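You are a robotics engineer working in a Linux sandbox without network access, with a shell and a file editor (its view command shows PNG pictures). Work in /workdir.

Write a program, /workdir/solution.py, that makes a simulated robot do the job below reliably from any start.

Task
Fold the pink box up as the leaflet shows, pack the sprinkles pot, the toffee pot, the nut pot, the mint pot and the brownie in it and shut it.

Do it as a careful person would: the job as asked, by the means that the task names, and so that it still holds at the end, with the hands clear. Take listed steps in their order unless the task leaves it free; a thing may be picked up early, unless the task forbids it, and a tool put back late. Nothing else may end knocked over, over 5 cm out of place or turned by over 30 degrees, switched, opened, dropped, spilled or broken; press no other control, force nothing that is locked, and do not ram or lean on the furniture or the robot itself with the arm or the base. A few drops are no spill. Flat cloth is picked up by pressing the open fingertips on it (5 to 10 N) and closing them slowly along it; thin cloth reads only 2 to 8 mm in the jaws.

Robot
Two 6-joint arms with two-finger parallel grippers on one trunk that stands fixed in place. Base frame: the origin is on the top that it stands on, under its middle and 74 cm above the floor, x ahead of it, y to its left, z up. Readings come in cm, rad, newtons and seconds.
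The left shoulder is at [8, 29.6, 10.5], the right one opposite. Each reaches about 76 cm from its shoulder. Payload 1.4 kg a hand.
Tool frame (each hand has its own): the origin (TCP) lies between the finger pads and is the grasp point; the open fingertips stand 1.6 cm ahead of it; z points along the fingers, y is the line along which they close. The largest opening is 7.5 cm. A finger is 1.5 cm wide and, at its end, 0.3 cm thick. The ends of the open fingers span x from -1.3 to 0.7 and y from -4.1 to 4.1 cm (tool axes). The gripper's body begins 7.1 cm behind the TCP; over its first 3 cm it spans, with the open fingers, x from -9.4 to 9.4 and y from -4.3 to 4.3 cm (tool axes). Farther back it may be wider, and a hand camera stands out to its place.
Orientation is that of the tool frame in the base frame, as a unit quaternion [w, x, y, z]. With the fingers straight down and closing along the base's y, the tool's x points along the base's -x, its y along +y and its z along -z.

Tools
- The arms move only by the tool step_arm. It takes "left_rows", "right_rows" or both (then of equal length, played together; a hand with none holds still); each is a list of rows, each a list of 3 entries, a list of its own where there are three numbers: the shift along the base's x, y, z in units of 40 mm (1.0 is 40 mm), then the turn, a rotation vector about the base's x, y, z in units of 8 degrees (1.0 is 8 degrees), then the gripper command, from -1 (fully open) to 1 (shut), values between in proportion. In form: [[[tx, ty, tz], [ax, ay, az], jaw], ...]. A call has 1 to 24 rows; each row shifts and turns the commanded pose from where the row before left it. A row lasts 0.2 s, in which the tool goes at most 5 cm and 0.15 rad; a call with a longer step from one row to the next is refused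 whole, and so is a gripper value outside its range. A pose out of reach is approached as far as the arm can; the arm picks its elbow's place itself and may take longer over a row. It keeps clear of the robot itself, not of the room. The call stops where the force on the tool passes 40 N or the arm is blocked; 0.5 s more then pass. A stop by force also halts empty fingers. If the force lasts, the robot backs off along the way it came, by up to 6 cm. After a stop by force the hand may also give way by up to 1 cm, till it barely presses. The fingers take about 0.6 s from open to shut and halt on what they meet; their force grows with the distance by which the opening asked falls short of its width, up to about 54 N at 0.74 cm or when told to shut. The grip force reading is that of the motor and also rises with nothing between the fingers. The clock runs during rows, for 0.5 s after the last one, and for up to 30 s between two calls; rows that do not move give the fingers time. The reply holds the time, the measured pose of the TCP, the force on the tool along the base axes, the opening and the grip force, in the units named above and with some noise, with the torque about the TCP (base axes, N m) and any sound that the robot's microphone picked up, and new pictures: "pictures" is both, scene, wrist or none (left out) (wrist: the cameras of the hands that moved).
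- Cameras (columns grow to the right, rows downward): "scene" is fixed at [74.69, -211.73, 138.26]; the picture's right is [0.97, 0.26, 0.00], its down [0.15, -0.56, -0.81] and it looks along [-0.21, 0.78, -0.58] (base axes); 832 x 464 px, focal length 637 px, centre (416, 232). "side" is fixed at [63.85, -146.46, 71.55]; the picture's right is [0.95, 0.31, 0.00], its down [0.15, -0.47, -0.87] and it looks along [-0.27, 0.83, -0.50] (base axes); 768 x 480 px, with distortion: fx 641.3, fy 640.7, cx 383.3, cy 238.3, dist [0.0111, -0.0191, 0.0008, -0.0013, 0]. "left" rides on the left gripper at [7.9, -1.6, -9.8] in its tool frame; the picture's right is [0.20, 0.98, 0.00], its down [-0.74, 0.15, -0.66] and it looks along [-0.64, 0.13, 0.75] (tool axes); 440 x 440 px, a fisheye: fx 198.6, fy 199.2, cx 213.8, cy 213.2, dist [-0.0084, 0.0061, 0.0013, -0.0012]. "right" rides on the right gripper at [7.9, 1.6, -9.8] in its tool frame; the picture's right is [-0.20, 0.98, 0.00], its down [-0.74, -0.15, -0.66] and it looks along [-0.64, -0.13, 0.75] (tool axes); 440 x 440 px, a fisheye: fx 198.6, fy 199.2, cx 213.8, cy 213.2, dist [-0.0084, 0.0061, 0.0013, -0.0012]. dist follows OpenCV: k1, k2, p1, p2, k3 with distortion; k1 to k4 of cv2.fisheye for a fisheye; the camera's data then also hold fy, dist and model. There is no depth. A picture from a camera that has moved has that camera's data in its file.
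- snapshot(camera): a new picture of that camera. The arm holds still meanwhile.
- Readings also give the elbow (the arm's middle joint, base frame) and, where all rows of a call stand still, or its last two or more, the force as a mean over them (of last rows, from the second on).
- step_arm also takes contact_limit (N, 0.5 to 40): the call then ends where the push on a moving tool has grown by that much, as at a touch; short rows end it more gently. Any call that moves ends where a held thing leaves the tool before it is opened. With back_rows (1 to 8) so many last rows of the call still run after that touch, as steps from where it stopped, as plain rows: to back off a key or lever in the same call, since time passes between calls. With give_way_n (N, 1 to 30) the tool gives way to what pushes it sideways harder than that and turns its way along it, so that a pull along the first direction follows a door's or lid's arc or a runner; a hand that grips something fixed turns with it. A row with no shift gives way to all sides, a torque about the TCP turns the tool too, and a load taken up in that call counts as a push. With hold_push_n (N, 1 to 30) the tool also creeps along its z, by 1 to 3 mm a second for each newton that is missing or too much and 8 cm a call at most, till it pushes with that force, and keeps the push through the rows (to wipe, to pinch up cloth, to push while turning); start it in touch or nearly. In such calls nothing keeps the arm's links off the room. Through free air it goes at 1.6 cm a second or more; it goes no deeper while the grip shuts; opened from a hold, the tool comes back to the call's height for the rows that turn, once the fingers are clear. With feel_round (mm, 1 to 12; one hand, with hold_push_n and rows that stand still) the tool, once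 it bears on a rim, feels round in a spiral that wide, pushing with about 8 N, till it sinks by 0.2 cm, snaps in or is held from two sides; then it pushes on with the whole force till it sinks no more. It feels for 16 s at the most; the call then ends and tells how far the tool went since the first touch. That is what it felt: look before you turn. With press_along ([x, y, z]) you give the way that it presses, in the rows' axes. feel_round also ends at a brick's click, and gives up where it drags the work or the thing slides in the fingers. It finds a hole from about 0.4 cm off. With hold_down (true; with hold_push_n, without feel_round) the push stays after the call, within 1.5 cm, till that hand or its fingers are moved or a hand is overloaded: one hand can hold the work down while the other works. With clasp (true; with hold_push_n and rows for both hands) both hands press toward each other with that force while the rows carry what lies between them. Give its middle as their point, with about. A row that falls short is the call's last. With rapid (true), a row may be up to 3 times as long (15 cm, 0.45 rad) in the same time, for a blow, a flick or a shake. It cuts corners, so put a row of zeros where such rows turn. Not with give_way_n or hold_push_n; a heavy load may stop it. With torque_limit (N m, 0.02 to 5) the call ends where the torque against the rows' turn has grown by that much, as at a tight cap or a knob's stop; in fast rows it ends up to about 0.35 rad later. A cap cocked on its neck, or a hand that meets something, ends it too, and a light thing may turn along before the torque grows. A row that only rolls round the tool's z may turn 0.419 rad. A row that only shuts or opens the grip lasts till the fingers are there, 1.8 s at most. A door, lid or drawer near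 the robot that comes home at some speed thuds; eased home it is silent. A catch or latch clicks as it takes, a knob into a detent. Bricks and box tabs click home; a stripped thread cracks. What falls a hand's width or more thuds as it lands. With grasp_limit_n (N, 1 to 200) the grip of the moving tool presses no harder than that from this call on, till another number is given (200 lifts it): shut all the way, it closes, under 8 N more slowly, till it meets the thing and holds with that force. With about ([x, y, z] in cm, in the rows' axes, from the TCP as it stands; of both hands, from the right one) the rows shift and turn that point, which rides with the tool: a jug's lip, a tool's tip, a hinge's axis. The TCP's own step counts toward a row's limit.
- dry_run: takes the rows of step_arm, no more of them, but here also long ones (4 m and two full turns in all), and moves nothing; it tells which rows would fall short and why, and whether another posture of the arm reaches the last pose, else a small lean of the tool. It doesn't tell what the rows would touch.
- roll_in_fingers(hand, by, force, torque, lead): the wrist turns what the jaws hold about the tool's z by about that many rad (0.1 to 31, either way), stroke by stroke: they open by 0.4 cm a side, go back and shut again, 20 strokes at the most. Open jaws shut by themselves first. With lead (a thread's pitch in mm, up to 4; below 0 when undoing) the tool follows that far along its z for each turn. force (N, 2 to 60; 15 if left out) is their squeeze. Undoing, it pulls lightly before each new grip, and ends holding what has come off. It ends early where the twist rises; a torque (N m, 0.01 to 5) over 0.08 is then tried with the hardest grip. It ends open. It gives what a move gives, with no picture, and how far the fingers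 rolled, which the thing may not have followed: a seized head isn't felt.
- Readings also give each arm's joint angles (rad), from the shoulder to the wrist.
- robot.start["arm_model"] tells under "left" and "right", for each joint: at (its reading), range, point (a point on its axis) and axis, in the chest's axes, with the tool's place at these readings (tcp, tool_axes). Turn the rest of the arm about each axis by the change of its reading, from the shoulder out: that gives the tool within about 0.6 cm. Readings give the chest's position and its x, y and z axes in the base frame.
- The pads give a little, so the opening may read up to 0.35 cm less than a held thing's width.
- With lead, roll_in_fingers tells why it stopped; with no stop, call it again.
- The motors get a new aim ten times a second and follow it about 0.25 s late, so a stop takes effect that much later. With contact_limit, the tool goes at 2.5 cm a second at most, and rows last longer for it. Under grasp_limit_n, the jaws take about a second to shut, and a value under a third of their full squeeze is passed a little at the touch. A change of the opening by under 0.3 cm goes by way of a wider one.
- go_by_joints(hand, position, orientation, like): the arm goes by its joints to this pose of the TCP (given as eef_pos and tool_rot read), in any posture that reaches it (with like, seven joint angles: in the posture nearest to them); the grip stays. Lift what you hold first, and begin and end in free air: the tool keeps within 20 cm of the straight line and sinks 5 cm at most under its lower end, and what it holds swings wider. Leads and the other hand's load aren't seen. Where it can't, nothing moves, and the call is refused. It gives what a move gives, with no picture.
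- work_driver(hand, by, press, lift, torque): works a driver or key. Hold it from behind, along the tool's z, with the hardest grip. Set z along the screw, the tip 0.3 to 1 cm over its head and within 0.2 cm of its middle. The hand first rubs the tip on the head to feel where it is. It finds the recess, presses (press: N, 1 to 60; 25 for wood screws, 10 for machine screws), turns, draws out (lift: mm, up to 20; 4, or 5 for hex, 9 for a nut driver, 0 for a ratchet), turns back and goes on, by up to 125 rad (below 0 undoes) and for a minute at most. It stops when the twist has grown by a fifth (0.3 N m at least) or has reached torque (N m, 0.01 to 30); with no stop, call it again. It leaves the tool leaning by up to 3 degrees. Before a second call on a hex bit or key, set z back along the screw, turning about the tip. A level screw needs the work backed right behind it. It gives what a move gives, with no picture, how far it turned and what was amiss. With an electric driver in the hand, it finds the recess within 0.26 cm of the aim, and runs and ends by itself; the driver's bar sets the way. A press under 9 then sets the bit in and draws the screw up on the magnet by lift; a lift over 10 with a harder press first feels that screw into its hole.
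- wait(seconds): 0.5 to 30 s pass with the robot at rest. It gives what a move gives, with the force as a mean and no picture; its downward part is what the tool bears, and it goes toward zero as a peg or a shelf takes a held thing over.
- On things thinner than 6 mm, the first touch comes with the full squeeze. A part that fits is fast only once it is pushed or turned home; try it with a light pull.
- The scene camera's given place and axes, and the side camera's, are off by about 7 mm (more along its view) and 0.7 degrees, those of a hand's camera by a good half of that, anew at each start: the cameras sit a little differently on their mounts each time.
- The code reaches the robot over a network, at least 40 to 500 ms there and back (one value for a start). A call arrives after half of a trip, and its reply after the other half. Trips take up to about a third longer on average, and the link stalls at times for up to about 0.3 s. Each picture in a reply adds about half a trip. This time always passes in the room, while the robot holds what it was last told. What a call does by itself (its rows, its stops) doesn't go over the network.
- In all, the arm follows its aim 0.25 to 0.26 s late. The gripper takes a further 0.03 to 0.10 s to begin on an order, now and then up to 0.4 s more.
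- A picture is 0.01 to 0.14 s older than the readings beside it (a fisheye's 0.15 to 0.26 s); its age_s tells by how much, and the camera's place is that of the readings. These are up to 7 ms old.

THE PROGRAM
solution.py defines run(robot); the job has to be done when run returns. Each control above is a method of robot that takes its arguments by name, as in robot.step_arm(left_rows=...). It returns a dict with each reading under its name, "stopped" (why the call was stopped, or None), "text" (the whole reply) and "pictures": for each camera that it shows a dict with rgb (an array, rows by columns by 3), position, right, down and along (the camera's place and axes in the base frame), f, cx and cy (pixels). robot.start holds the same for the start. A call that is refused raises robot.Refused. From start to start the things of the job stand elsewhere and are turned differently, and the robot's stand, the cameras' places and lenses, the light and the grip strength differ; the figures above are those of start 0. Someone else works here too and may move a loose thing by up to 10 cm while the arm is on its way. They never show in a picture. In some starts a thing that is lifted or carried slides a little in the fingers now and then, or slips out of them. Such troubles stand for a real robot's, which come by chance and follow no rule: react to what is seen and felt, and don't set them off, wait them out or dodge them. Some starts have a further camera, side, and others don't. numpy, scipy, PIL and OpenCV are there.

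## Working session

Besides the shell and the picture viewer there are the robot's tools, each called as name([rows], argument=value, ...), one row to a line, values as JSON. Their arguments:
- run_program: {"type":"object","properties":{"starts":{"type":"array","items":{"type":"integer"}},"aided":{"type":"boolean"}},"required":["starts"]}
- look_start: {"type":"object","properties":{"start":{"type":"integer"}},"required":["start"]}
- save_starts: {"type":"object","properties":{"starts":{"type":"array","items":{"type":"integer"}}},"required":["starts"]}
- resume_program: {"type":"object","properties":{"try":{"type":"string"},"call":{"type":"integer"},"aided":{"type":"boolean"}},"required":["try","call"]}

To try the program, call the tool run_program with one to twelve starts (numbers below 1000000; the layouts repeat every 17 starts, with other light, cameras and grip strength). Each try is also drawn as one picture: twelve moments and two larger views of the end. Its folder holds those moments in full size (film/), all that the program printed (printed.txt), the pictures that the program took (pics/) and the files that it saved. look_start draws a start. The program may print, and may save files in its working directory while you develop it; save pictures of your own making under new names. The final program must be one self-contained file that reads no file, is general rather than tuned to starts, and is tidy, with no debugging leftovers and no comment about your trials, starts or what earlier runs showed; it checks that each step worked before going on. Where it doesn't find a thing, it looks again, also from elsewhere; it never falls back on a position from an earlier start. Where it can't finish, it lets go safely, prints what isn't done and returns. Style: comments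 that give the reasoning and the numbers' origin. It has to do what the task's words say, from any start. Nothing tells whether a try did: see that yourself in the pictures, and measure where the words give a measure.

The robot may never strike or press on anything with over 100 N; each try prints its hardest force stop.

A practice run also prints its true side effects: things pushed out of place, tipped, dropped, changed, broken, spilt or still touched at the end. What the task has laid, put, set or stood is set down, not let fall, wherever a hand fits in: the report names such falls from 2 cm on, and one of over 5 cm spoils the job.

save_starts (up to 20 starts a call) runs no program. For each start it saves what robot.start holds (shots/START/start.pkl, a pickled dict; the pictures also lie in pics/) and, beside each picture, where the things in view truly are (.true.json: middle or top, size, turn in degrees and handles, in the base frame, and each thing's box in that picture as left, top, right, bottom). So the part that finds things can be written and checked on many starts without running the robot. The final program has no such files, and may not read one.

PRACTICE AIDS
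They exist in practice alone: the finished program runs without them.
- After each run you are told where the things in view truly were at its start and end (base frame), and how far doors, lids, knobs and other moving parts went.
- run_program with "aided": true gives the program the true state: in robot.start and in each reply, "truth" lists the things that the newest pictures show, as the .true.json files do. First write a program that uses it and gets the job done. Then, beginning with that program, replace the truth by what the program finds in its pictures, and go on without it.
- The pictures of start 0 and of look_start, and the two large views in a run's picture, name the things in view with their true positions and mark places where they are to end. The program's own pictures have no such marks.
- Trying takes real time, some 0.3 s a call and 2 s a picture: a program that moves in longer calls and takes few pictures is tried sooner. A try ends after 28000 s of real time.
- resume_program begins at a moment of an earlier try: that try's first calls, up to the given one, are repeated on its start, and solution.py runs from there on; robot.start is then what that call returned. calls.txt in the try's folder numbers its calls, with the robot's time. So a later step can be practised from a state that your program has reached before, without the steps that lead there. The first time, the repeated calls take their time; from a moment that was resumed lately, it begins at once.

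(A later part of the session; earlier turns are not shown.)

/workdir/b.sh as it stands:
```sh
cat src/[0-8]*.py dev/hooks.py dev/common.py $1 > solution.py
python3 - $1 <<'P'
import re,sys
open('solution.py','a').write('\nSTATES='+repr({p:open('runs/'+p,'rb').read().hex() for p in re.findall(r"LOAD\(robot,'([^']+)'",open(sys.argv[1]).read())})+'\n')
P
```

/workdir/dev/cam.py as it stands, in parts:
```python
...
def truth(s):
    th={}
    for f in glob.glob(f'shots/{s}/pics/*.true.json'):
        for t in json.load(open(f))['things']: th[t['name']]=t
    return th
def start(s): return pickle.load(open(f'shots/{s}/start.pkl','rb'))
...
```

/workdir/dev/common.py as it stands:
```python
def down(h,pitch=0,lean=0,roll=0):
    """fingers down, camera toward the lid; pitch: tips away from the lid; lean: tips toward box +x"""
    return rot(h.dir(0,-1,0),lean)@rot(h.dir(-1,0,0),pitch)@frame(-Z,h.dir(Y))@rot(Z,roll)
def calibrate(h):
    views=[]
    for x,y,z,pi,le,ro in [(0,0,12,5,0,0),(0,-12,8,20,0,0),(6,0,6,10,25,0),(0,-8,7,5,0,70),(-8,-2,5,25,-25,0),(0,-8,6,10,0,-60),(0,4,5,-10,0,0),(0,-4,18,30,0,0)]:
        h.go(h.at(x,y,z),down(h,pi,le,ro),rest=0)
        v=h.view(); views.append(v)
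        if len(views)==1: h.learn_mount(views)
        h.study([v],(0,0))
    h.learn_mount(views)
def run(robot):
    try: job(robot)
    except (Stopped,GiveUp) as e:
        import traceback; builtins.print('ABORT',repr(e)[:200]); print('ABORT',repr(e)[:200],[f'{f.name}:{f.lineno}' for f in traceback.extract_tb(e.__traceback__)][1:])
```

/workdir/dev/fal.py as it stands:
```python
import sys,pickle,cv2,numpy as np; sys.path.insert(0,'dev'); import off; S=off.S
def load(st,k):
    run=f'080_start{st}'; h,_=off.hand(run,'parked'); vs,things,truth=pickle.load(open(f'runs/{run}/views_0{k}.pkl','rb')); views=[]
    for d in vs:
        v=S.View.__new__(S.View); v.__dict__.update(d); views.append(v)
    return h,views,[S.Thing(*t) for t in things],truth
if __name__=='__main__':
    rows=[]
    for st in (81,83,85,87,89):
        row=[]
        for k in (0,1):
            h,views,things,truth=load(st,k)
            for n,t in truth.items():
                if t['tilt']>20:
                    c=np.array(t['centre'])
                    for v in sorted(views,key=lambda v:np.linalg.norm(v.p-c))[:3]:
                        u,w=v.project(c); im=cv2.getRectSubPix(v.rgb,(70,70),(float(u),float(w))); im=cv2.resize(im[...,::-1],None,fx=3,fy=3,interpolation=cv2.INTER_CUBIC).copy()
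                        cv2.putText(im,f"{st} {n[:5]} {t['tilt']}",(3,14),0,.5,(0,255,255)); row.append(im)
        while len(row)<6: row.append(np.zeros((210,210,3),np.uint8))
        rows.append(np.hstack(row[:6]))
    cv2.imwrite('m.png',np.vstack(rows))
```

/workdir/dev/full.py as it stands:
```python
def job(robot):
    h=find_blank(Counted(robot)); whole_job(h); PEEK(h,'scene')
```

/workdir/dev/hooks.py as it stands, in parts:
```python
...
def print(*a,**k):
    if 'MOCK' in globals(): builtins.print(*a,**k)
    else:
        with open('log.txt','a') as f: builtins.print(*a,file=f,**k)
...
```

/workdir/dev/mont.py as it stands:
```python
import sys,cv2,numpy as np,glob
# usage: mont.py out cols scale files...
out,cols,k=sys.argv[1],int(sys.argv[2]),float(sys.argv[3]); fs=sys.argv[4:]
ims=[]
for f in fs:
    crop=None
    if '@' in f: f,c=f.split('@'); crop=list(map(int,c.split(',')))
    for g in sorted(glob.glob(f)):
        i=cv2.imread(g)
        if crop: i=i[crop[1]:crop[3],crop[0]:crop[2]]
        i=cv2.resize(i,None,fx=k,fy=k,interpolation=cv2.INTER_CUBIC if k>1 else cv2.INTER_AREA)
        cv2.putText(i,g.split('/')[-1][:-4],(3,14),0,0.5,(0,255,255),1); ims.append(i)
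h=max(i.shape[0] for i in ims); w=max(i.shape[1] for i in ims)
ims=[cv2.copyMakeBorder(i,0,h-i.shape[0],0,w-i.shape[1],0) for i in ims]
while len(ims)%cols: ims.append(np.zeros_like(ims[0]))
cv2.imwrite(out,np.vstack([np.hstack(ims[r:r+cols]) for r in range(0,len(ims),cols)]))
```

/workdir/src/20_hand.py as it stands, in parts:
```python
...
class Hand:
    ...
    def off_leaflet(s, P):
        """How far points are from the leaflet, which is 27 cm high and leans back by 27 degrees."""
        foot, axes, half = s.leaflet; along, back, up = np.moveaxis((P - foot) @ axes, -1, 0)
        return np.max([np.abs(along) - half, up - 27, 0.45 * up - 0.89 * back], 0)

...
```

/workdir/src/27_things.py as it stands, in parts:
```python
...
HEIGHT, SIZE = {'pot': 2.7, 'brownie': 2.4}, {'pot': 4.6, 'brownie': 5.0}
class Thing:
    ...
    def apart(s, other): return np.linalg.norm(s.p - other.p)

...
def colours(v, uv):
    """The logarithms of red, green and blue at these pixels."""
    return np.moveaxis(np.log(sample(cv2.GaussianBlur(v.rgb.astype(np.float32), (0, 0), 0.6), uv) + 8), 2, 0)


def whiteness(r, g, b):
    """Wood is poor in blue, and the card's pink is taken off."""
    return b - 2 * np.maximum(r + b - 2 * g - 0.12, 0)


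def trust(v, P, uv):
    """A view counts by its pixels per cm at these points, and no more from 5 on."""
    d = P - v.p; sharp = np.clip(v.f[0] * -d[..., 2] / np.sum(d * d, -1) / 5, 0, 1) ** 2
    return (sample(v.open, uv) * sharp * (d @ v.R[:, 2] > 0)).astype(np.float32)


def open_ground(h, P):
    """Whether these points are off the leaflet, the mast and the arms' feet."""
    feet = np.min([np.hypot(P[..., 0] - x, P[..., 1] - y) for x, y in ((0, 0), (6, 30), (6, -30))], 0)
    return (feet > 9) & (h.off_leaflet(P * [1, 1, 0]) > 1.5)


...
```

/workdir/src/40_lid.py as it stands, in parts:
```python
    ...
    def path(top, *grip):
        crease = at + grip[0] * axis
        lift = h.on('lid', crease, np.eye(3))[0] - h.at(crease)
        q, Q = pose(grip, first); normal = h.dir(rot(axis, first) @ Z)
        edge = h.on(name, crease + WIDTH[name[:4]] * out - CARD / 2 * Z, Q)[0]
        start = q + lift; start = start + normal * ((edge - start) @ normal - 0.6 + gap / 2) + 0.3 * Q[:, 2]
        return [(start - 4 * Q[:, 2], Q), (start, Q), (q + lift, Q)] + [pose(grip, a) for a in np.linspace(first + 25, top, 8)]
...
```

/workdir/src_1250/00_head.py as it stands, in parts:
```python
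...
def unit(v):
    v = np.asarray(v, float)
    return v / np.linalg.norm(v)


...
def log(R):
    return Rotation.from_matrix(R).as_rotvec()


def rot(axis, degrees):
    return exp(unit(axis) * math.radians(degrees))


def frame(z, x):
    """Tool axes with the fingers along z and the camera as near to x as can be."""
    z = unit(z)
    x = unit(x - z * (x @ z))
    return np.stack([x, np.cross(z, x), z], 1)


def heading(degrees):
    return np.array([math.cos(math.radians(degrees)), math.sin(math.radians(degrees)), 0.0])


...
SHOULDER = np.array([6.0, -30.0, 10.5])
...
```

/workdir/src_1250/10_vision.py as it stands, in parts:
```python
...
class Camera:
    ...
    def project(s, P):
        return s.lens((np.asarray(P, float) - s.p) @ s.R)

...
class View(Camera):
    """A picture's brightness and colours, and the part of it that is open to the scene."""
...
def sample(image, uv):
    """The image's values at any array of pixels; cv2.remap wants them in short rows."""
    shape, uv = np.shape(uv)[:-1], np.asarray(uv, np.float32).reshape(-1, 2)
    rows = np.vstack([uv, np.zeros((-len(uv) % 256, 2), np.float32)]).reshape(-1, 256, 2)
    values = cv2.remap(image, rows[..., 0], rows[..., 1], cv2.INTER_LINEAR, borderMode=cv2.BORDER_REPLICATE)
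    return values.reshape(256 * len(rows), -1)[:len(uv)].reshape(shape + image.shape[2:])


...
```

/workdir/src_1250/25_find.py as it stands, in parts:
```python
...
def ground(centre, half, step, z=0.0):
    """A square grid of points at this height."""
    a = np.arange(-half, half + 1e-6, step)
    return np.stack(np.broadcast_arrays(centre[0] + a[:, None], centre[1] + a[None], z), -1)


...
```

View /workdir/m.png

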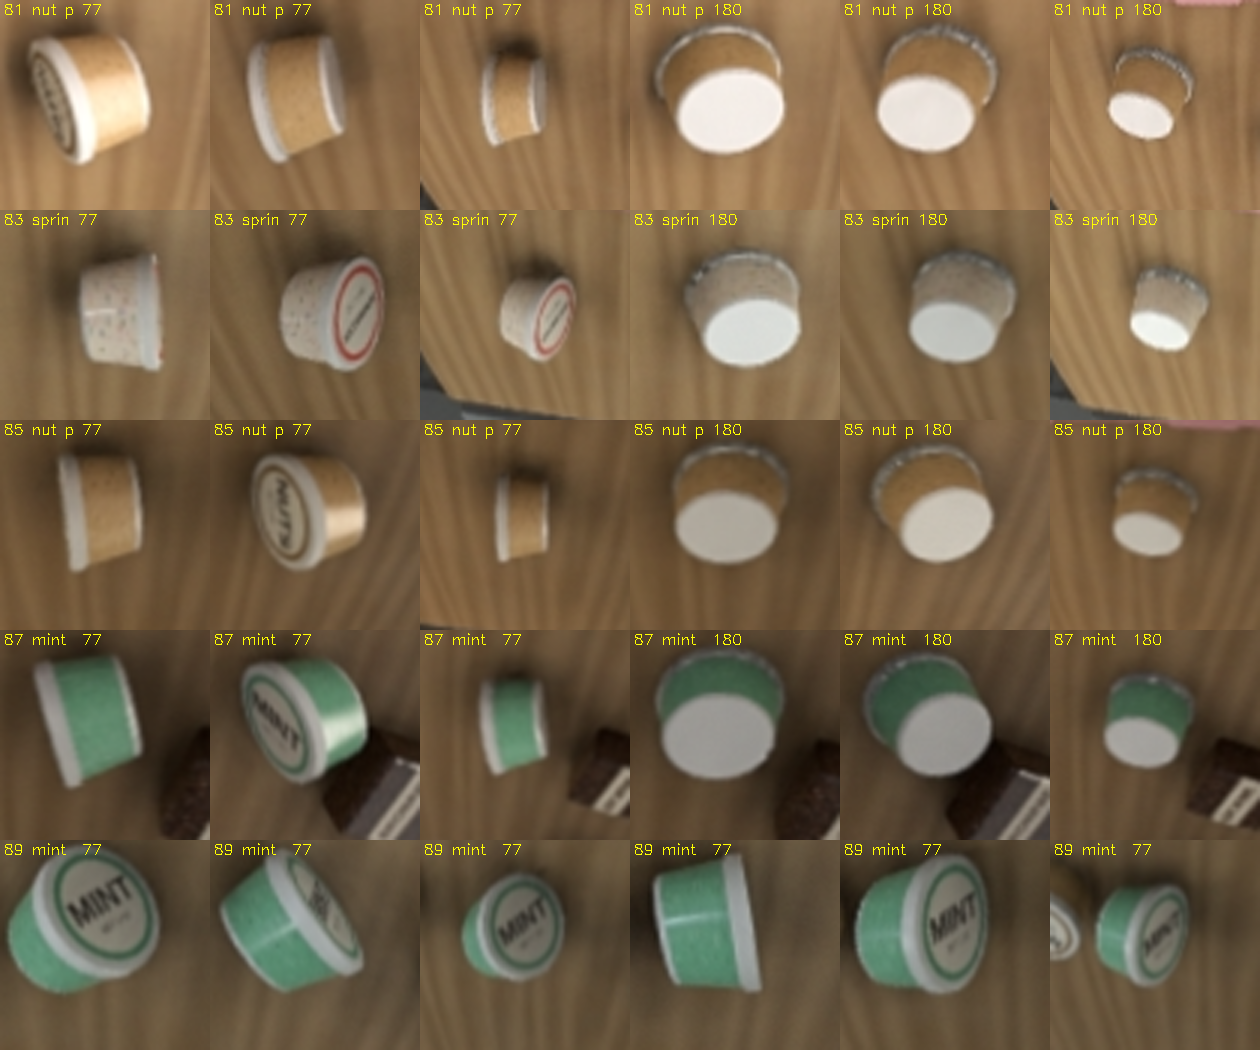

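```bash
cd /workdir && cat > src/28_fallen.py <<'E'


# ---------------------------------------------------------------- a pot that has fallen
# A pot as discs (radius, from, to along its axis): lid, label, foot, and the tub in two halves.
POT = ((2.3, 0.85, 1.35), (1.85, 1.35, 1.37), (1.8, -1.35, -1.23), (2.05, -0.2, 0.85), (1.87, -1.23, -0.2))


def middle_height(axis):
    """How high a pot's middle is when it touches the table with its axis (toward the lid) like this."""
    return max(r * math.hypot(*axis[:2]) - end * axis[2] for r, *ends in POT[:3] for end in ends)


def pot_parts(eye, rays, places, axis):
    """For a pot at each of these places, what each ray meets first: 0 the ground, 1 the lid, 2 its label, 3 the foot, 4 the tub."""
    o, rays, axis = [a.astype(np.float32) for a in (eye - places - middle_height(axis) * Z, rays, axis)]
    up, rise = (o @ axis)[:, None], rays @ axis + 1e-6
    a, b, c = 1 - rise ** 2 + 1e-6, o @ rays.T - up * rise, (o * o).sum(1)[:, None] - up ** 2
    part, nearest = np.zeros(b.shape, np.int8), np.full(b.shape, np.inf, np.float32)
    for k, (r, low, high) in enumerate(POT):
        root, s, t = np.sqrt(np.maximum(b * b - a * (c - r * r), 0)), (low - up) / rise, (high - up) / rise
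        near, far = np.maximum((-b - root) / a, np.minimum(s, t)), np.minimum((root - b) / a, np.maximum(s, t))
        first = (near < far) & (near < nearest)
        part[first], nearest[first] = min(k + 1, 4), near[first]
    return part


def rays_round(h, v, p, others):
    """The rays round this place that meet nothing known, and for each its whiteness and two differences of colour."""
    A = frame(p + 2 * Z - v.p, v.R[:, 0]); P = p + 2 * Z + ground((0, 0), 5.0, 0.2) @ A.T
    rays = (P - v.p) / np.linalg.norm(P - v.p, axis=-1, keepdims=True); uv = v.project(P); r, g, b = colours(v, uv)
    keep = (sample(v.open, uv) > 0.99) & (rays @ v.R[:, 2] > 0) & (h.off_leaflet(v.p - rays * v.p[2] / rays[..., 2:]) > 0.5)
    for other in others: keep &= np.linalg.norm(np.cross(rays, other.p + 1.6 * Z - v.p), axis=-1) > 0.7 * SIZE[other.kind]
    if keep[15:36, 15:36].mean() < 0.7: return None
    return rays[keep], np.stack([whiteness(r, g, b), 2 * (r - b), 3 * (r - g)], -1)[keep]


def lay_pot(h, views, p, others):
    """The pot near this place, upright, upside down or on its side, whose parts each show the most even colour in the nearest views."""
    seen = [(v.p, rays_round(h, v, p, others)) for v in sorted(views, key=lambda v: np.linalg.norm(v.p - p))]
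    seen = [(eye, *patch) for eye, patch in seen if patch][:4]

    def best_place(axis, centre, half, step):
        places = ground(centre, half, step).reshape(-1, 3); gain = np.zeros(len(places))
        for eye, rays, look in seen:
            part, look = pot_parts(eye, rays, places, axis), look - np.median(look, 0)
            for k in range(5):
                mask = (part == k).astype(np.float32); n = mask.sum(1, keepdims=True) + 1e-3
                mean = mask @ look / n; spread = mask @ look ** 2 / n - mean ** 2
                # The lid and the foot are whiter than the ground by 0.5 at least. A pixel's grain is 0.07.
                if k in (1, 3): spread[:, 0] += np.maximum(0.5 - mean[:, 0], 0) ** 2
                gain += (n * np.log((look.var(0) + 0.005) / (spread + 0.005))).sum(1) / len(rays) / len(seen)
        return Thing('pot', places[gain.argmax()], 0.0, gain.max(), axis)

    # On its side, the taper lifts the axis by 13 degrees.
    axes = [Z, -Z] + [unit(heading(a) + 0.23 * Z) for a in range(0, 360, 24)]
    rough = sorted((best_place(axis, p, 2.0, 0.5) for axis in axes), key=lambda t: -t.score)[:4]
    return max((best_place(rot(Z, turn) @ t.axis, t.p, 0.4, 0.2) for t in rough for turn in (-8, 0, 8)), key=lambda t: t.score)


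def white_spots(h, views, others, most=6):
    """The places within reach, away from these things, where something of a pot's size is whiter than its ground."""
    P = ground(SHOULDER, 66, 0.4, 2.0); total = weight = 0
    for v in views:
        uv = v.project(P); seen = trust(v, P, uv)
        spots = cv2.morphologyEx(whiteness(*colours(v, uv)), cv2.MORPH_TOPHAT, np.ones((15, 15)))
        total, weight = total + seen * np.clip(spots - 0.25, 0, 0.4), weight + seen
    score = cv2.GaussianBlur(total / (weight + 0.04), (0, 0), 3) * open_ground(h, P) * (np.linalg.norm(P - SHOULDER, axis=-1) < 66)
    places = [t.p for t in others]
    for _ in range(most):
        free = np.min([np.linalg.norm(P - p, axis=-1) for p in places], 0) > 4.3
        places.append(P.reshape(-1, 3)[(score * free).argmax()] * [1, 1, 0])
    return places[len(others):]
E
cat > dev/fal2.py <<'E'
import sys,time,glob; sys.path.insert(0,'dev')
from fal import *
from multiprocessing import Pool
def one(a):
    st,k=a; out=[]; h,views,things,truth=load(st,k); t0=time.time()
    T={n:S.Thing('pot' if n.endswith('pot') else n,np.array(t['centre']),t['yaw']) for n,t in truth.items()}
    for n,t in truth.items():
        others=[o for m,o in T.items() if m!=n]
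        if t['tilt']>20 or k==0:
            r=S.lay_pot(h,views,T[n].p+[.5,.5,0],others); out.append(f"{st} {k} {n[:5]} tilt{t['tilt']} -> {r} d={r.apart(T[n]):.1f}")
        if t['tilt']>20:
            out.append('      single '+' '.join(str(S.lay_pot(h,[v],T[n].p,others))[3:] for v in sorted(views,key=lambda v:np.linalg.norm(v.p-T[n].p))[:3]))
            out.append('      cands '+' '.join(str(S.lay_pot(h,views,p,others)).split('[')[0][3:] for p in S.white_spots(h,views,others,5)))
    return '\n'.join(out)+f' [{time.time()-t0:.0f}s]'
if __name__=='__main__':
    for s in Pool(4).map(one,[(st,k) for st in (81,83,85,87,89) for k in (0,1)]): print(s)
E
sh b.sh dev/full.py; nproc; time OMP_NUM_THREADS=1 python3 dev/fal2.py
```

```text
2
81 0 sprin tilt0 -> pot(40.2,13.9,0|2.90) d=0.7
81 0 toffe tilt0 -> pot(11.0,3.5,0|0.00) d=2.7
81 0 nut p tilt77 -> pot(69.0,-10.5,0|2.43)[-0.6  -0.77  0.22] d=0.7
      single (69.3,-10.5,0|2.91)[-0.7  -0.68  0.22] (69.0,-10.5,0|2.66)[-0.6  -0.77  0.22] (68.6,-10.7,0|2.28)[ 0.54 -0.81  0.22]
      cands (68.9,-10.7,0|2.49) (43.0,16.4,0|0.00) (65.7,27.4,0|0.73) (52.6,15.8,0|0.00) (47.2,16.1,0|0.00)
81 0 mint  tilt0 -> pot(77.7,12.9,0|1.43) d=1.7
81 0 brown tilt0 -> pot(72.1,-1.3,0|2.26)[ 0.  0. -1.] d=2.0 [7s]
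81 1 nut p tilt180 -> pot(69.1,-10.6,0|4.24)[ 0.  0. -1.] d=0.7
      single (69.1,-10.6,0|4.96)[ 0.  0. -1.] (69.1,-10.6,0|5.12)[ 0.  0. -1.] (69.1,-10.6,0|4.14)[ 0.  0. -1.]
      cands (69.3,-10.6,0|4.39) (43.0,16.4,0|0.00) (65.8,27.5,0|0.73) (52.6,15.8,0|0.00) (47.2,16.1,0|0.00) [5s]
83 0 sprin tilt77 -> pot(72.3,-9.9,0|2.97)[0.43 0.88 0.22] d=0.5
      single (72.0,-9.7,0|3.32)[0.54 0.81 0.22] (72.0,-9.7,0|4.07)[0.54 0.81 0.22] (72.8,-9.8,0|1.98)[-0.6   0.77  0.22]
      cands (72.1,-9.8,0|3.02) (61.3,28.6,0|1.82) (59.3,30.3,0|0.98) (38.7,15.6,0|0.00) (47.2,15.6,0|0.00)
83 0 toffe tilt0 -> pot(33.4,10.0,0|0.00) d=2.7
83 0 nut p tilt0 -> pot(51.3,11.1,0|3.48) d=0.4
83 0 mint  tilt0 -> pot(62.1,4.5,0|4.01) d=0.5
83 0 brown tilt0 -> pot(60.2,15.4,0|1.82) d=0.7 [8s]
83 1 sprin tilt180 -> pot(72.2,-10.1,0|4.31)[ 0.  0. -1.] d=0.6
      single (72.3,-10.3,0|4.78)[ 0.  0. -1.] (72.0,-10.0,0|5.50)[ 0.  0. -1.] (71.8,-9.8,0|3.21)[ 0.  0. -1.]
      cands (72.2,-10.1,0|4.31) (61.4,28.6,0|1.80) (59.4,30.3,0|1.04) (39.3,15.6,0|0.00) (47.2,15.6,0|0.00) [4s]
85 0 sprin tilt0 -> pot(46.7,12.8,0|3.96) d=0.8
85 0 toffe tilt0 -> pot(19.8,12.2,0|0.00) d=2.7
85 0 nut p tilt77 -> pot(71.2,-3.7,0|2.45)[-0.79 -0.57  0.22] d=0.8
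      single (71.4,-3.7,0|2.62)[-0.79 -0.57  0.22] (71.1,-3.7,0|2.95)[-0.7  -0.68  0.22] (71.3,-3.5,0|2.01)[-0.6  -0.77  0.22]
      cands (71.3,-3.8,0|2.44) (39.0,17.5,0|0.00) (47.2,17.3,0|0.00) (51.5,17.0,0|0.00) (43.3,17.3,0|0.00)
85 0 mint  tilt0 -> pot(79.5,-17.8,0|3.39) d=0.8
85 0 brown tilt0 -> pot(68.1,8.4,0|2.40) d=1.9 [4s]
85 1 nut p tilt180 -> pot(70.5,-3.3,0|4.32)[ 0.  0. -1.] d=0.9
      single (70.5,-3.3,0|5.13)[ 0.  0. -1.] (70.5,-3.6,0|4.37)[ 0.  0. -1.] (70.6,-3.3,0|4.33)[ 0.  0. -1.]
      cands (70.6,-3.4,0|4.31) (39.0,17.5,0|0.00) (47.2,17.3,0|0.00) (51.5,17.0,0|0.00) (43.3,17.3,0|0.00) [4s]
87 0 sprin tilt0 -> pot(61.5,-13.4,0|4.03) d=0.8
87 0 toffe tilt0 -> pot(11.6,18.1,0|0.00) d=2.7
87 0 nut p tilt0 -> pot(84.3,3.1,0|1.74) d=1.8
87 0 mint  tilt77 -> pot(66.6,-2.0,0|5.24)[-0.49 -0.84  0.22] d=1.0
      single (66.6,-2.0,0|5.31)[-0.49 -0.84  0.22] (66.5,-1.9,0|5.27)[-0.49 -0.84  0.22] (67.3,-2.7,0|5.54)[-0.1   0.97  0.22]
      cands (67.0,-2.0,0|4.92) (55.7,15.0,0|0.00) (58.5,-17.8,0|0.00) (47.5,14.1,0|0.00) (60.0,15.3,0|0.00)
87 0 brown tilt0 -> pot(70.0,4.4,0|2.07)[ 0.  0. -1.] d=2.0 [5s]
87 1 mint  tilt180 -> pot(66.7,-1.6,0|5.71)[ 0.  0. -1.] d=1.0
      single (66.5,-1.5,0|5.86)[ 0.  0. -1.] (66.7,-1.6,0|6.00)[ 0.  0. -1.] (66.5,-1.5,0|5.98)[ 0.  0. -1.]
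      cands (66.6,-1.6,0|5.72) (58.3,15.3,0|0.00) (54.3,14.7,0|0.00) (47.5,14.1,0|0.00) (40.0,-7.8,0|1.04) [3s]
89 0 sprin tilt0 -> pot(66.7,2.8,0|3.58) d=1.3
89 0 toffe tilt0 -> pot(11.7,11.3,0|0.00) d=2.7
89 0 nut p tilt0 -> pot(65.8,-13.9,0|4.06) d=1.2
89 0 mint  tilt77 -> pot(65.0,-6.1,0|5.34)[0.03 0.97 0.22] d=1.2
      single (64.9,-5.9,0|5.58)[0.03 0.97 0.22] (65.6,-5.7,0|5.73)[ 0.  0. -1.] (64.9,-5.9,0|4.76)[0.03 0.97 0.22]
      cands (65.1,-6.0,0|5.39) (41.1,-26.4,0|1.74) (41.1,-10.9,0|0.37) (41.0,17.3,0|0.00) (60.7,-54.2,0|0.17)
89 0 brown tilt0 -> pot(54.4,16.3,0|2.10) d=1.9 [5s]
89 1 mint  tilt77 -> pot(65.6,-8.3,0|5.30)[0.43 0.88 0.22] d=1.2
      single (65.9,-8.1,0|6.31)[-0.97 -0.07  0.22] (65.6,-8.3,0|5.46)[0.54 0.81 0.22] (65.8,-8.2,0|4.66)[0.43 0.88 0.22]
      cands (65.7,-8.3,0|5.37) (40.6,-26.4,0|1.72) (40.4,-10.8,0|0.25) (41.0,17.3,0|0.00) (60.7,-54.2,0|0.17) [4s]
real	0m12.993s
user	0m23.455s
sys	0m1.408s
```

```bash
cd /workdir; grep -h "   spot" runs/080_start8[1579]/log.txt | awk 'NR%4==1||NR%4==2' | cut -c1-200; ls shots/1 shots/1/pics shots/18/pics; python3 - <<'E'
import sys; sys.path.insert(0,'dev'); import cam
for n in (1,18,35):
    s=cam.start(n); print(n,s['left_eef_pos'],s['right_eef_pos'],s['pictures'].keys(), s['pictures']['scene']['position'])
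    for k,t in cam.truth(n).items():
        if not k.startswith('pink box '): print('  ',k,{a:b for a,b in t.items() if a in('centre','size','yaw','top')})
E
python3 dev/mont.py m.png 2 1 'shots/1/pics/*scene.png' 'shots/18/pics/*scene.png' 'shots/1/pics/*left.png' 'shots/1/pics/*right.png'
```

```text
   spot [brownie(73.0,-0.9,161|0.98), pot(40.0,13.8,-12|0.94), pot(77.6,13.1,-12|0.91), pot(68.8,-10.4,-12|0.73), pot(38.5,8.3,-12|0.41)]
   spot [brownie(72.9,-0.8,161|0.98), pot(69.1,-10.4,-12|0.95), pot(40.0,13.9,-12|0.94), pot(77.6,13.1,-12|0.91), pot(38.5,8.3,-12|0.42)]
   spot [brownie(68.5,9.0,53|0.97), pot(46.8,12.7,-12|0.96), pot(79.2,-17.6,-12|0.94), pot(71.4,-3.9,-12|0.72)]
   spot [brownie(68.5,8.9,54|0.97), pot(46.7,12.7,-12|0.96), pot(79.2,-17.7,-12|0.94), pot(70.3,-3.4,-12|0.82)]
   spot [pot(61.4,-13.3,-12|0.98), brownie(70.9,4.2,122|0.98), pot(84.1,3.1,-12|0.91), pot(66.6,-2.0,-12|0.83)]
   spot [pot(61.4,-13.4,-12|0.98), brownie(70.9,4.1,122|0.98), pot(66.4,-1.5,-12|0.94), pot(84.1,3.0,-12|0.91)]
   spot [pot(65.7,-13.8,-12|0.98), pot(66.6,2.6,-12|0.98), brownie(54.8,16.7,59|0.97), pot(64.9,-5.7,-12|0.79), pot(48.8,14.3,-12|0.44)]
   spot [pot(65.8,-13.8,-12|0.98), pot(66.6,2.6,-12|0.98), brownie(54.8,16.6,59|0.97), pot(65.6,-8.1,-12|0.81), pot(48.9,14.4,-12|0.44)]
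shots/1:
pics
start.pkl

shots/1/pics:
000_left.json
000_left.png
000_left.true.json
000_right.json
000_right.png
000_right.true.json
000_scene.json
000_scene.png
000_scene.true.json
000_side.json
000_side.png
000_side.true.json

shots/18/pics:
000_left.json
000_left.png
000_left.true.json
000_right.json
000_right.png
000_right.true.json
000_scene.json
000_scene.png
000_scene.true.json
000_side.json
000_side.png
000_side.true.json
1 [39.94, 29.65, 13.02] [39.95, -29.72, 13.06] dict_keys(['scene', 'right', 'left', 'side']) [106.35 115.25 139.13]
   pink box {'centre': [24.5, 22.6, 0.2], 'size': [17.3, 18.3, 0.3], 'yaw': -148.0}
   sprinkles pot {'centre': [1.1, 51.3, 1.4], 'size': [4.6, 4.6, 2.7], 'yaw': 20.0}
   toffee pot {'centre': [0.9, -12.4, 1.4], 'size': [4.6, 4.6, 2.7], 'yaw': 49.0}
   nut pot {'centre': [29.2, 53.5, 1.4], 'size': [4.6, 4.6, 2.7], 'yaw': 78.0}
   mint pot {'centre': [12.3, 58.5, 1.4], 'size': [4.6, 4.6, 2.7], 'yaw': -160.0}
   brownie {'centre': [9.2, 69.4, 1.2], 'size': [5.0, 5.0, 2.4], 'yaw': 0.0}
18 [39.93, 29.64, 13.03] [39.95, -29.72, 13.1] dict_keys(['scene', 'right', 'left', 'side']) [68.01 96.09 65.84]
   pink box {'centre': [24.5, 22.6, 0.2], 'size': [17.3, 18.3, 0.3], 'yaw': -148.0}
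   sprinkles pot {'centre': [1.1, 51.3, 1.4], 'size': [4.6, 4.6, 2.7], 'yaw': 20.0}
   toffee pot {'centre': [0.9, -12.4, 1.4], 'size': [4.6, 4.6, 2.7], 'yaw': 49.0}
   nut pot {'centre': [29.2, 53.5, 1.4], 'size': [4.6, 4.6, 2.7], 'yaw': 78.0}
   mint pot {'centre': [12.3, 58.5, 1.4], 'size': [4.6, 4.6, 2.7], 'yaw': -160.0}
   brownie {'centre': [9.2, 69.4, 1.2], 'size': [5.0, 5.0, 2.4], 'yaw': 0.0}
35 [39.95, 29.66, 13.02] [39.93, -29.73, 13.04] dict_keys(['scene', 'right', 'left', 'side']) [ 80.1  122.35  85.99]
   pink box {'centre': [24.5, 22.6, 0.2], 'size': [17.3, 18.3, 0.3], 'yaw': -148.0}
   sprinkles pot {'centre': [1.1, 51.3, 1.4], 'size': [4.6, 4.6, 2.7], 'yaw': 20.0}
   toffee pot {'centre': [0.9, -12.4, 1.4], 'size': [4.6, 4.6, 2.7], 'yaw': 49.0}
   nut pot {'centre': [29.2, 53.5, 1.4], 'size': [4.6, 4.6, 2.7], 'yaw': 78.0}
   mint pot {'centre': [12.3, 58.5, 1.4], 'size': [4.6, 4.6, 2.7], 'yaw': -160.0}
   brownie {'centre': [9.2, 69.4, 1.2], 'size': [5.0, 5.0, 2.4], 'yaw': 0.0}
```

View /workdir/m.png

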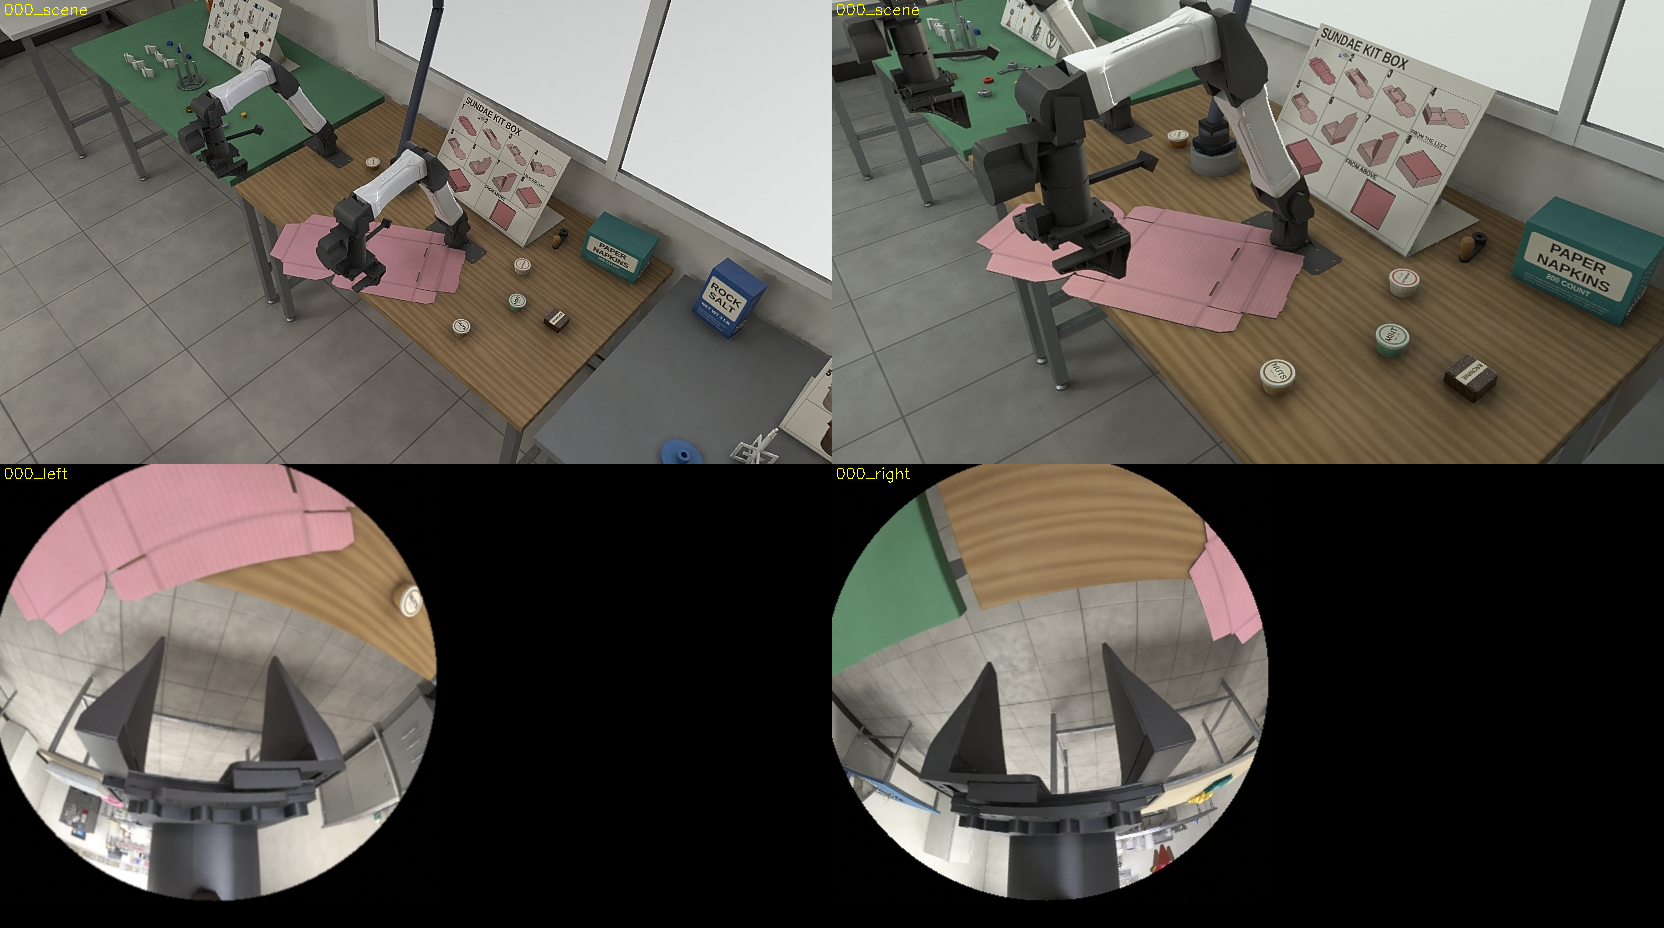

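```bash
cd /workdir && grep -h "   spot" runs/080_start83/log.txt | cut -c1-200; cat dev/sweep.py; cat > dev/top1.py <<'E'
import sys; sys.path.insert(0,'dev'); sys.path.insert(0,'.')
import cam,cv2,numpy as np,solution as S
ims=[]
for n in (18,35):
    v=S.View(cam.start(n)['pictures']['scene'])
    xs=np.arange(-30,50,.2); ys=np.arange(-45,105,.2)
    P=np.stack(np.broadcast_arrays(xs[:,None],ys[None],0.),-1); im=S.sample(v.rgb,v.project(P))[...,::-1].copy()
    for x in range(-30,50,10): cv2.line(im,(0,int((x+30)*5)),(750,int((x+30)*5)),(255,255,0),1); cv2.putText(im,str(x),(0,int((x+30)*5)+12),0,.4,(0,0,255))
    for y in range(-40,105,10): cv2.line(im,(int((y+45)*5),0),(int((y+45)*5),400),(255,255,0),1); cv2.putText(im,str(y),(int((y+45)*5),396),0,.4,(0,0,255))
    ims.append(im)
cv2.imwrite('m.png',cv2.resize(np.vstack(ims),None,fx=1.4,fy=1.4))
E
python3 dev/top1.py
```

```text
   spot [pot(62.2,4.4,-12|0.98), pot(51.2,11.1,-12|0.97), pot(72.1,-9.6,-12|0.80), pot(60.2,15.4,-12|0.77), brownie(63.0,31.9,-9|0.61)]
   spot [pot(62.2,4.4,-12|0.98), pot(51.2,11.1,-12|0.97), brownie(60.7,16.0,63|0.96), pot(72.1,-9.9,-12|0.86)]
   spot [pot(62.2,4.4,-12|0.98), pot(51.2,11.1,-12|0.97), pot(71.9,-9.8,-12|0.85), pot(60.3,15.4,-12|0.75), brownie(63.1,31.8,-8|0.62)]
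   spot [pot(62.2,4.4,-12|0.98), pot(51.2,11.1,-12|0.97), brownie(60.7,16.0,63|0.96), pot(71.9,-9.8,-12|0.86)]
import pickle,sys,numpy as np
from collections import defaultdict
best={}
for n in sys.argv[1:]:
    for w,P in pickle.load(open(f'/tmp/sweep{n}.pkl','rb')):
        P=P[P[:,2]<5.2]; s=(P[:,0]-P[:,1])/2**.5; m=(P[:,0]+P[:,1])/2**.5
        for a,b in zip(np.round(s/2).astype(int)*2,np.round(m/2).astype(int)*2): best.setdefault((a,b),w)
names={}
for n in range(28,0,-2):
    print(f'{n:3d} '+''.join((names.setdefault(best[(s,n)].split(':')[0],chr(97+len(names))) if (s,n) in best else '.') for s in range(0,92,2)))
print('    '+''.join(str(s//10) if s%10==0 else ' ' for s in range(0,92,2)),names)
```

View /workdir/m.png

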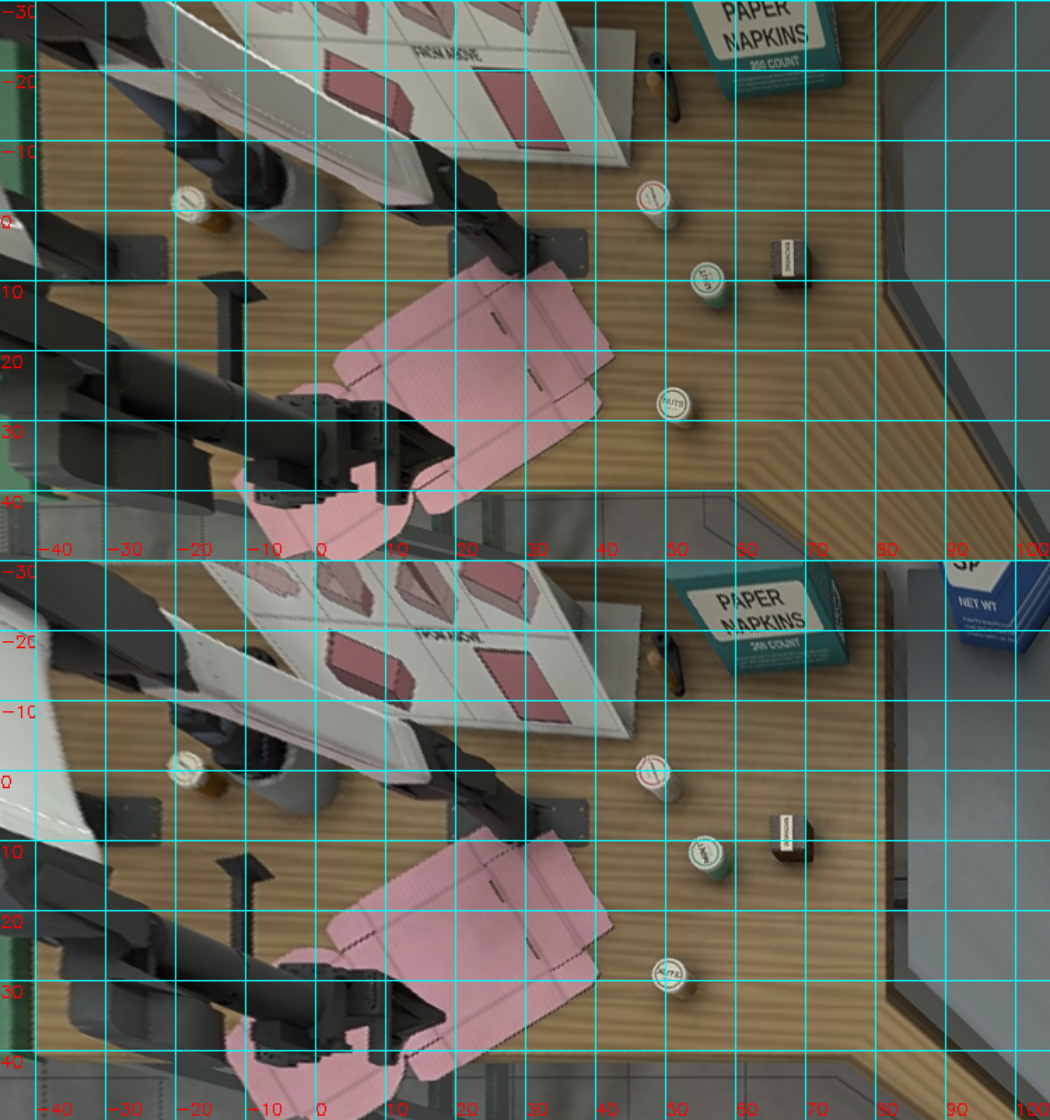

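```bash
cd /workdir && cat > dev/top1.py <<'E'
import sys; sys.path.insert(0,'dev'); sys.path.insert(0,'.')
import cam,cv2,numpy as np,solution as S
ims=[]
for n in (1,18,35):
  for c in ('scene','side'):
    v=S.View(cam.start(n)['pictures'][c]); print(n,c,v.p)
    xs=np.arange(-35,50,.2); ys=np.arange(55,115,.2)
    P=np.stack(np.broadcast_arrays(xs[:,None],ys[None],0.),-1); im=S.sample(v.rgb,v.project(P))[...,::-1].copy()
    for x in range(-30,50,10): cv2.line(im,(0,int((x+35)*5)),(750,int((x+35)*5)),(255,255,0),1); cv2.putText(im,str(x),(0,int((x+35)*5)+12),0,.4,(0,0,255))
    for y in range(60,115,10): cv2.line(im,(int((y-55)*5),0),(int((y-55)*5),425),(255,255,0),1); cv2.putText(im,str(y),(int((y-55)*5),420),0,.4,(0,0,255))
    ims.append(im)
cv2.imwrite('m.png',np.vstack([np.hstack(ims[::2]),np.hstack(ims[1::2])]))
E
python3 dev/top1.py
```

```text
1 scene [106.35 115.25 139.13]
1 side [ 60.66 107.09  51.64]
18 scene [68.01 96.09 65.84]
18 side [ 14.74 118.85  35.67]
35 scene [ 80.1  122.35  85.99]
35 side [ 48.59 116.52  31.92]
```

View /workdir/m.png

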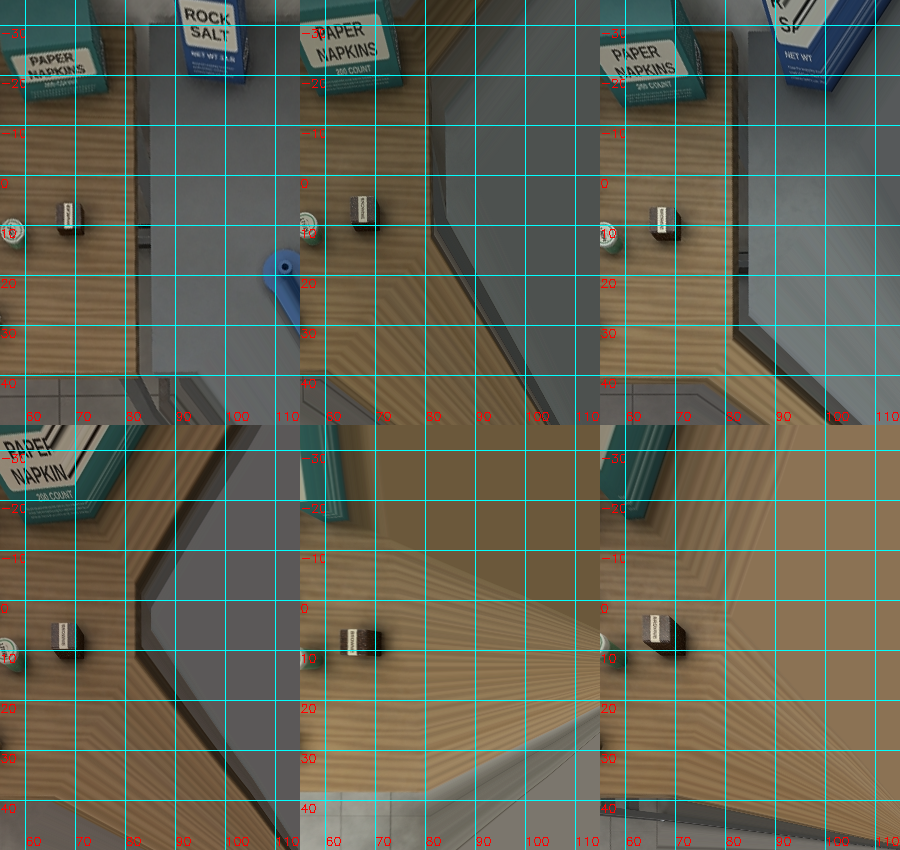

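```bash
cd /workdir && cp -r src src_1300 && cat src/10_vision.py | sed -n 1,140p; cat dev/ed.py
```

```text
# ---------------------------------------------------------------- cameras
class Camera:
    """A picture with its lens; R (columns: right, down, along) and p place it."""

    def __init__(s, pic):
        s.rgb = pic['rgb']
        s.p = np.array(pic['position'], float)
        u, _, vt = np.linalg.svd(np.stack([pic['right'], pic['down'], pic['along']], 1).astype(float))
        s.R = u @ vt
        s.f = np.array([pic['f'], pic.get('fy', pic['f'])])
        s.c = np.array([pic['cx'], pic['cy']])
        s.model, s.k = pic.get('model'), pic.get('dist')

    def lens(s, Q):
        """Pixels of points in the camera's axes, by OpenCV's models. These are cut off far outside the picture, where they fold back."""
        x, y, z = np.moveaxis(Q, -1, 0)
        if s.model == 'fisheye':
            r = np.hypot(x, y) + 1e-9
            angle = np.arctan2(r, z)
            scale = angle / r * np.polyval([*s.k[::-1], 1], np.minimum(angle ** 2, 2.0))
            a, b = x * scale, y * scale
        else:
            a, b = x / np.maximum(z, 1e-3), y / np.maximum(z, 1e-3)
            if s.model == 'radial':
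                k1, k2, p1, p2, k3 = s.k
                r2 = np.minimum(a * a + b * b, 1.5)
                scale = np.polyval([k3, k2, k1, 1], r2)
                a, b = (a * scale + 2 * p1 * a * b + p2 * (r2 + 2 * a * a),
                        b * scale + 2 * p2 * a * b + p1 * (r2 + 2 * b * b))
        return np.stack([a, b], -1) * s.f + s.c

    def project(s, P):
        return s.lens((np.asarray(P, float) - s.p) @ s.R)

    def local_rays(s, uv):
        """The directions, in the fisheye's axes, in which these pixels look."""
        want = (np.asarray(uv, float) - s.c) / s.f
        ab = want.copy()
        for _ in range(6):
            angle = np.linalg.norm(ab, axis=-1, keepdims=True) + 1e-9
            Q = np.concatenate([ab / angle * np.sin(angle), np.cos(angle)], -1)
            ab += want - (s.lens(Q) - s.c) / s.f
        return Q


class View(Camera):
    """A picture's brightness and colours, and the part of it that is open to the scene."""

    def __init__(s, pic):
        super().__init__(pic)
        im = s.rgb.astype(np.float32)
        s.light = cv2.GaussianBlur(im.mean(2), (0, 0), 0.7)
        s.pink = cv2.GaussianBlur(im[..., 0] + im[..., 2] - 2 * im[..., 1], (0, 0), 0.8)
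        # Colour ratios do not change with the light's strength.
        r, g, b = np.moveaxis(np.log(cv2.GaussianBlur(im, (0, 0), 1.2) + 6), 2, 0)
        s.rose, s.yellow = r + b - 2 * g, r + g - 2 * b
        s.open = np.zeros(s.light.shape, np.float32)
        s.open[2:-2, 2:-2] = 1
        if s.model == 'fisheye':
            # The fisheye's picture is a disc.
            s.open *= cv2.circle(np.zeros_like(s.open), tuple(np.round(s.c).astype(int)), 214, 1, -1)

    def block(s, polygons):
        for polygon in polygons:
            cv2.fillPoly(s.open, [np.round(polygon).astype(np.int32)], 0)


def sample(image, uv):
    """The image's values at any array of pixels; cv2.remap wants them in short rows."""
    shape, uv = np.shape(uv)[:-1], np.asarray(uv, np.float32).reshape(-1, 2)
    rows = np.vstack([uv, np.zeros((-len(uv) % 256, 2), np.float32)]).reshape(-1, 256, 2)
    values = cv2.remap(image, rows[..., 0], rows[..., 1], cv2.INTER_LINEAR, borderMode=cv2.BORDER_REPLICATE)
    return values.reshape(256 * len(rows), -1)[:len(uv)].reshape(shape + image.shape[2:])


def hand_outline(view, grow=0.45):
    """Picture polygons that the hand itself covers: each finger, by its sections (z, x from and to, thickness), and the body."""
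    sections = ((1.6 + grow, -1.3, 0.7, 0.3), (-1, -2.8, 1.0, 1.2), (-4, -5, 1.4, 2.2), (-7, -6, 1.8, 3.2))
    finger = np.array([(x, view.opening / 2 + y, z) for z, x0, x1, thick in sections
                       for x in (x0 - grow, x1 + grow) for y in (-grow, thick + grow)])
    fingers = [view.project(finger * [1, side, 1] @ view.tool_R.T + view.tool_p) for side in (-1, 1)]
    body = np.array([(-104, 72), (121, 62), (121, 137), (86, 227), (-44, 227), (-104, 132)]) + view.c
    return [cv2.convexHull(uv.astype(np.float32))[:, 0] for uv in fingers] + [body]


# The corner of a fingertip that stands highest in the hand camera's picture: tool axes, y from the pad.
APEX = np.array([0.6, 0.15, 1.6])


def find_apex(view, guess):
    """The topmost point of the dark finger near this pixel, or None if the ground behind it is dark too."""
    k = 4
    us, vs = np.meshgrid(np.arange(-22, 22, 1 / k), np.arange(-18, 26, 1 / k))
    patch = sample(view.light, np.stack([us, vs], -1) + guess)
    dark, bright = np.percentile(patch[-10 * k:], 12), np.percentile(patch[:8 * k], 40)
    n, label, stats, _ = cv2.connectedComponentsWithStats((patch < 0.6 * dark + 0.4 * bright).astype(np.uint8))
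    if bright < 1.7 * dark + 10 or n < 2:
        return None
    rows, cols = np.nonzero(label == 1 + np.argmax(stats[1:, 4]))
    top = rows < rows.min() + 2 * k
    # A fingertip is narrow; anything wider has merged with a shadow.
    if rows.min() == 0 or np.ptp(cols[top]) > 7 * k or np.ptp(cols[rows < rows.min() + 8 * k]) > 13 * k:
        return None
    return guess + [us[0, 0] + cols[top].mean() / k, vs[0, 0] + rows.min() / k]


# ---------------------------------------------------------------- the box's model
# Box frame: origin on the table under the middle of the base, +y toward the lid, z up.
# All sizes are measured in the hand camera's pictures of the flat blank.
CARD = 0.3


def make_panels():
    """name -> (parent, point on the crease, direction from the crease to the free edge, outline)."""
    def both(*half):
        return [*half, *[(-x, y) for x, y in half[::-1]]]

    panels = {
        'base': (None, None, None, both((8.65, -9.15), (8.65, 9.15))),
        'front': ('base', (0, -9.15), (0, -1), both((8.65, -14.27), (8.65, -9.15))),
        'top': ('front', (0, -14.27), (0, -1), both((8.3, -14.94), (8.35, -14.27))),
        'inner': ('top', (0, -14.94), (0, -1),
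                  both((3.05, -19.8), (3.1, -20.1), (6.3, -20.1), (6.35, -19.8), (8.05, -19.8), (8.3, -14.94))),
        'back': ('base', (0, 9.15), (0, 1), both((8.65, 9.15), (8.65, 14.28))),
        'lid': ('back', (0, 14.28), (0, 1), both((8.25, 14.28), (8.25, 31.6))),
        'flap': ('lid', (0, 31.6), (0, 1), both((7.75, 31.6), (7.0, 35.8)))}
    wall = np.array([(8.65, -8.8), (13.8, -8.8), (13.8, 8.8), (8.65, 8.8)])
    ear = np.array([(9.05, 8.8), (13.6, 8.8), (13.6, 12.75), (12.65, 14.72), (9.05, 14.72)])
    wing = np.array([(8.25, 14.85), (9.0, 15.0), (10.0, 15.65), (10.8, 16.5), (11.8, 18.0), (12.6, 19.6), (12.6, 29.3), (8.25, 31.0)])
    for side, n in ((-1, 'L'), (1, 'R')):
        panels['side' + n] = 'base', (side * 8.65, 0), (side, 0), wall * [side, 1]
        panels['earF' + n] = 'side' + n, (0, -8.8), (0, -1), ear * [side, -1]
        panels['earB' + n] = 'side' + n, (0, 8.8), (0, 1), ear * [side, 1]
        panels['wing' + n] = 'lid', (side * 8.25, 0), (side, 0), wing * [side, 1]
    return panels


PANELS = make_panels()
def sub(path,*pairs):
    s=open(path).read()
    for a,b in pairs:
        assert s.count(a)>=1,(path,a); s=s.replace(a,b)
    open(path,'w').write(s)
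```

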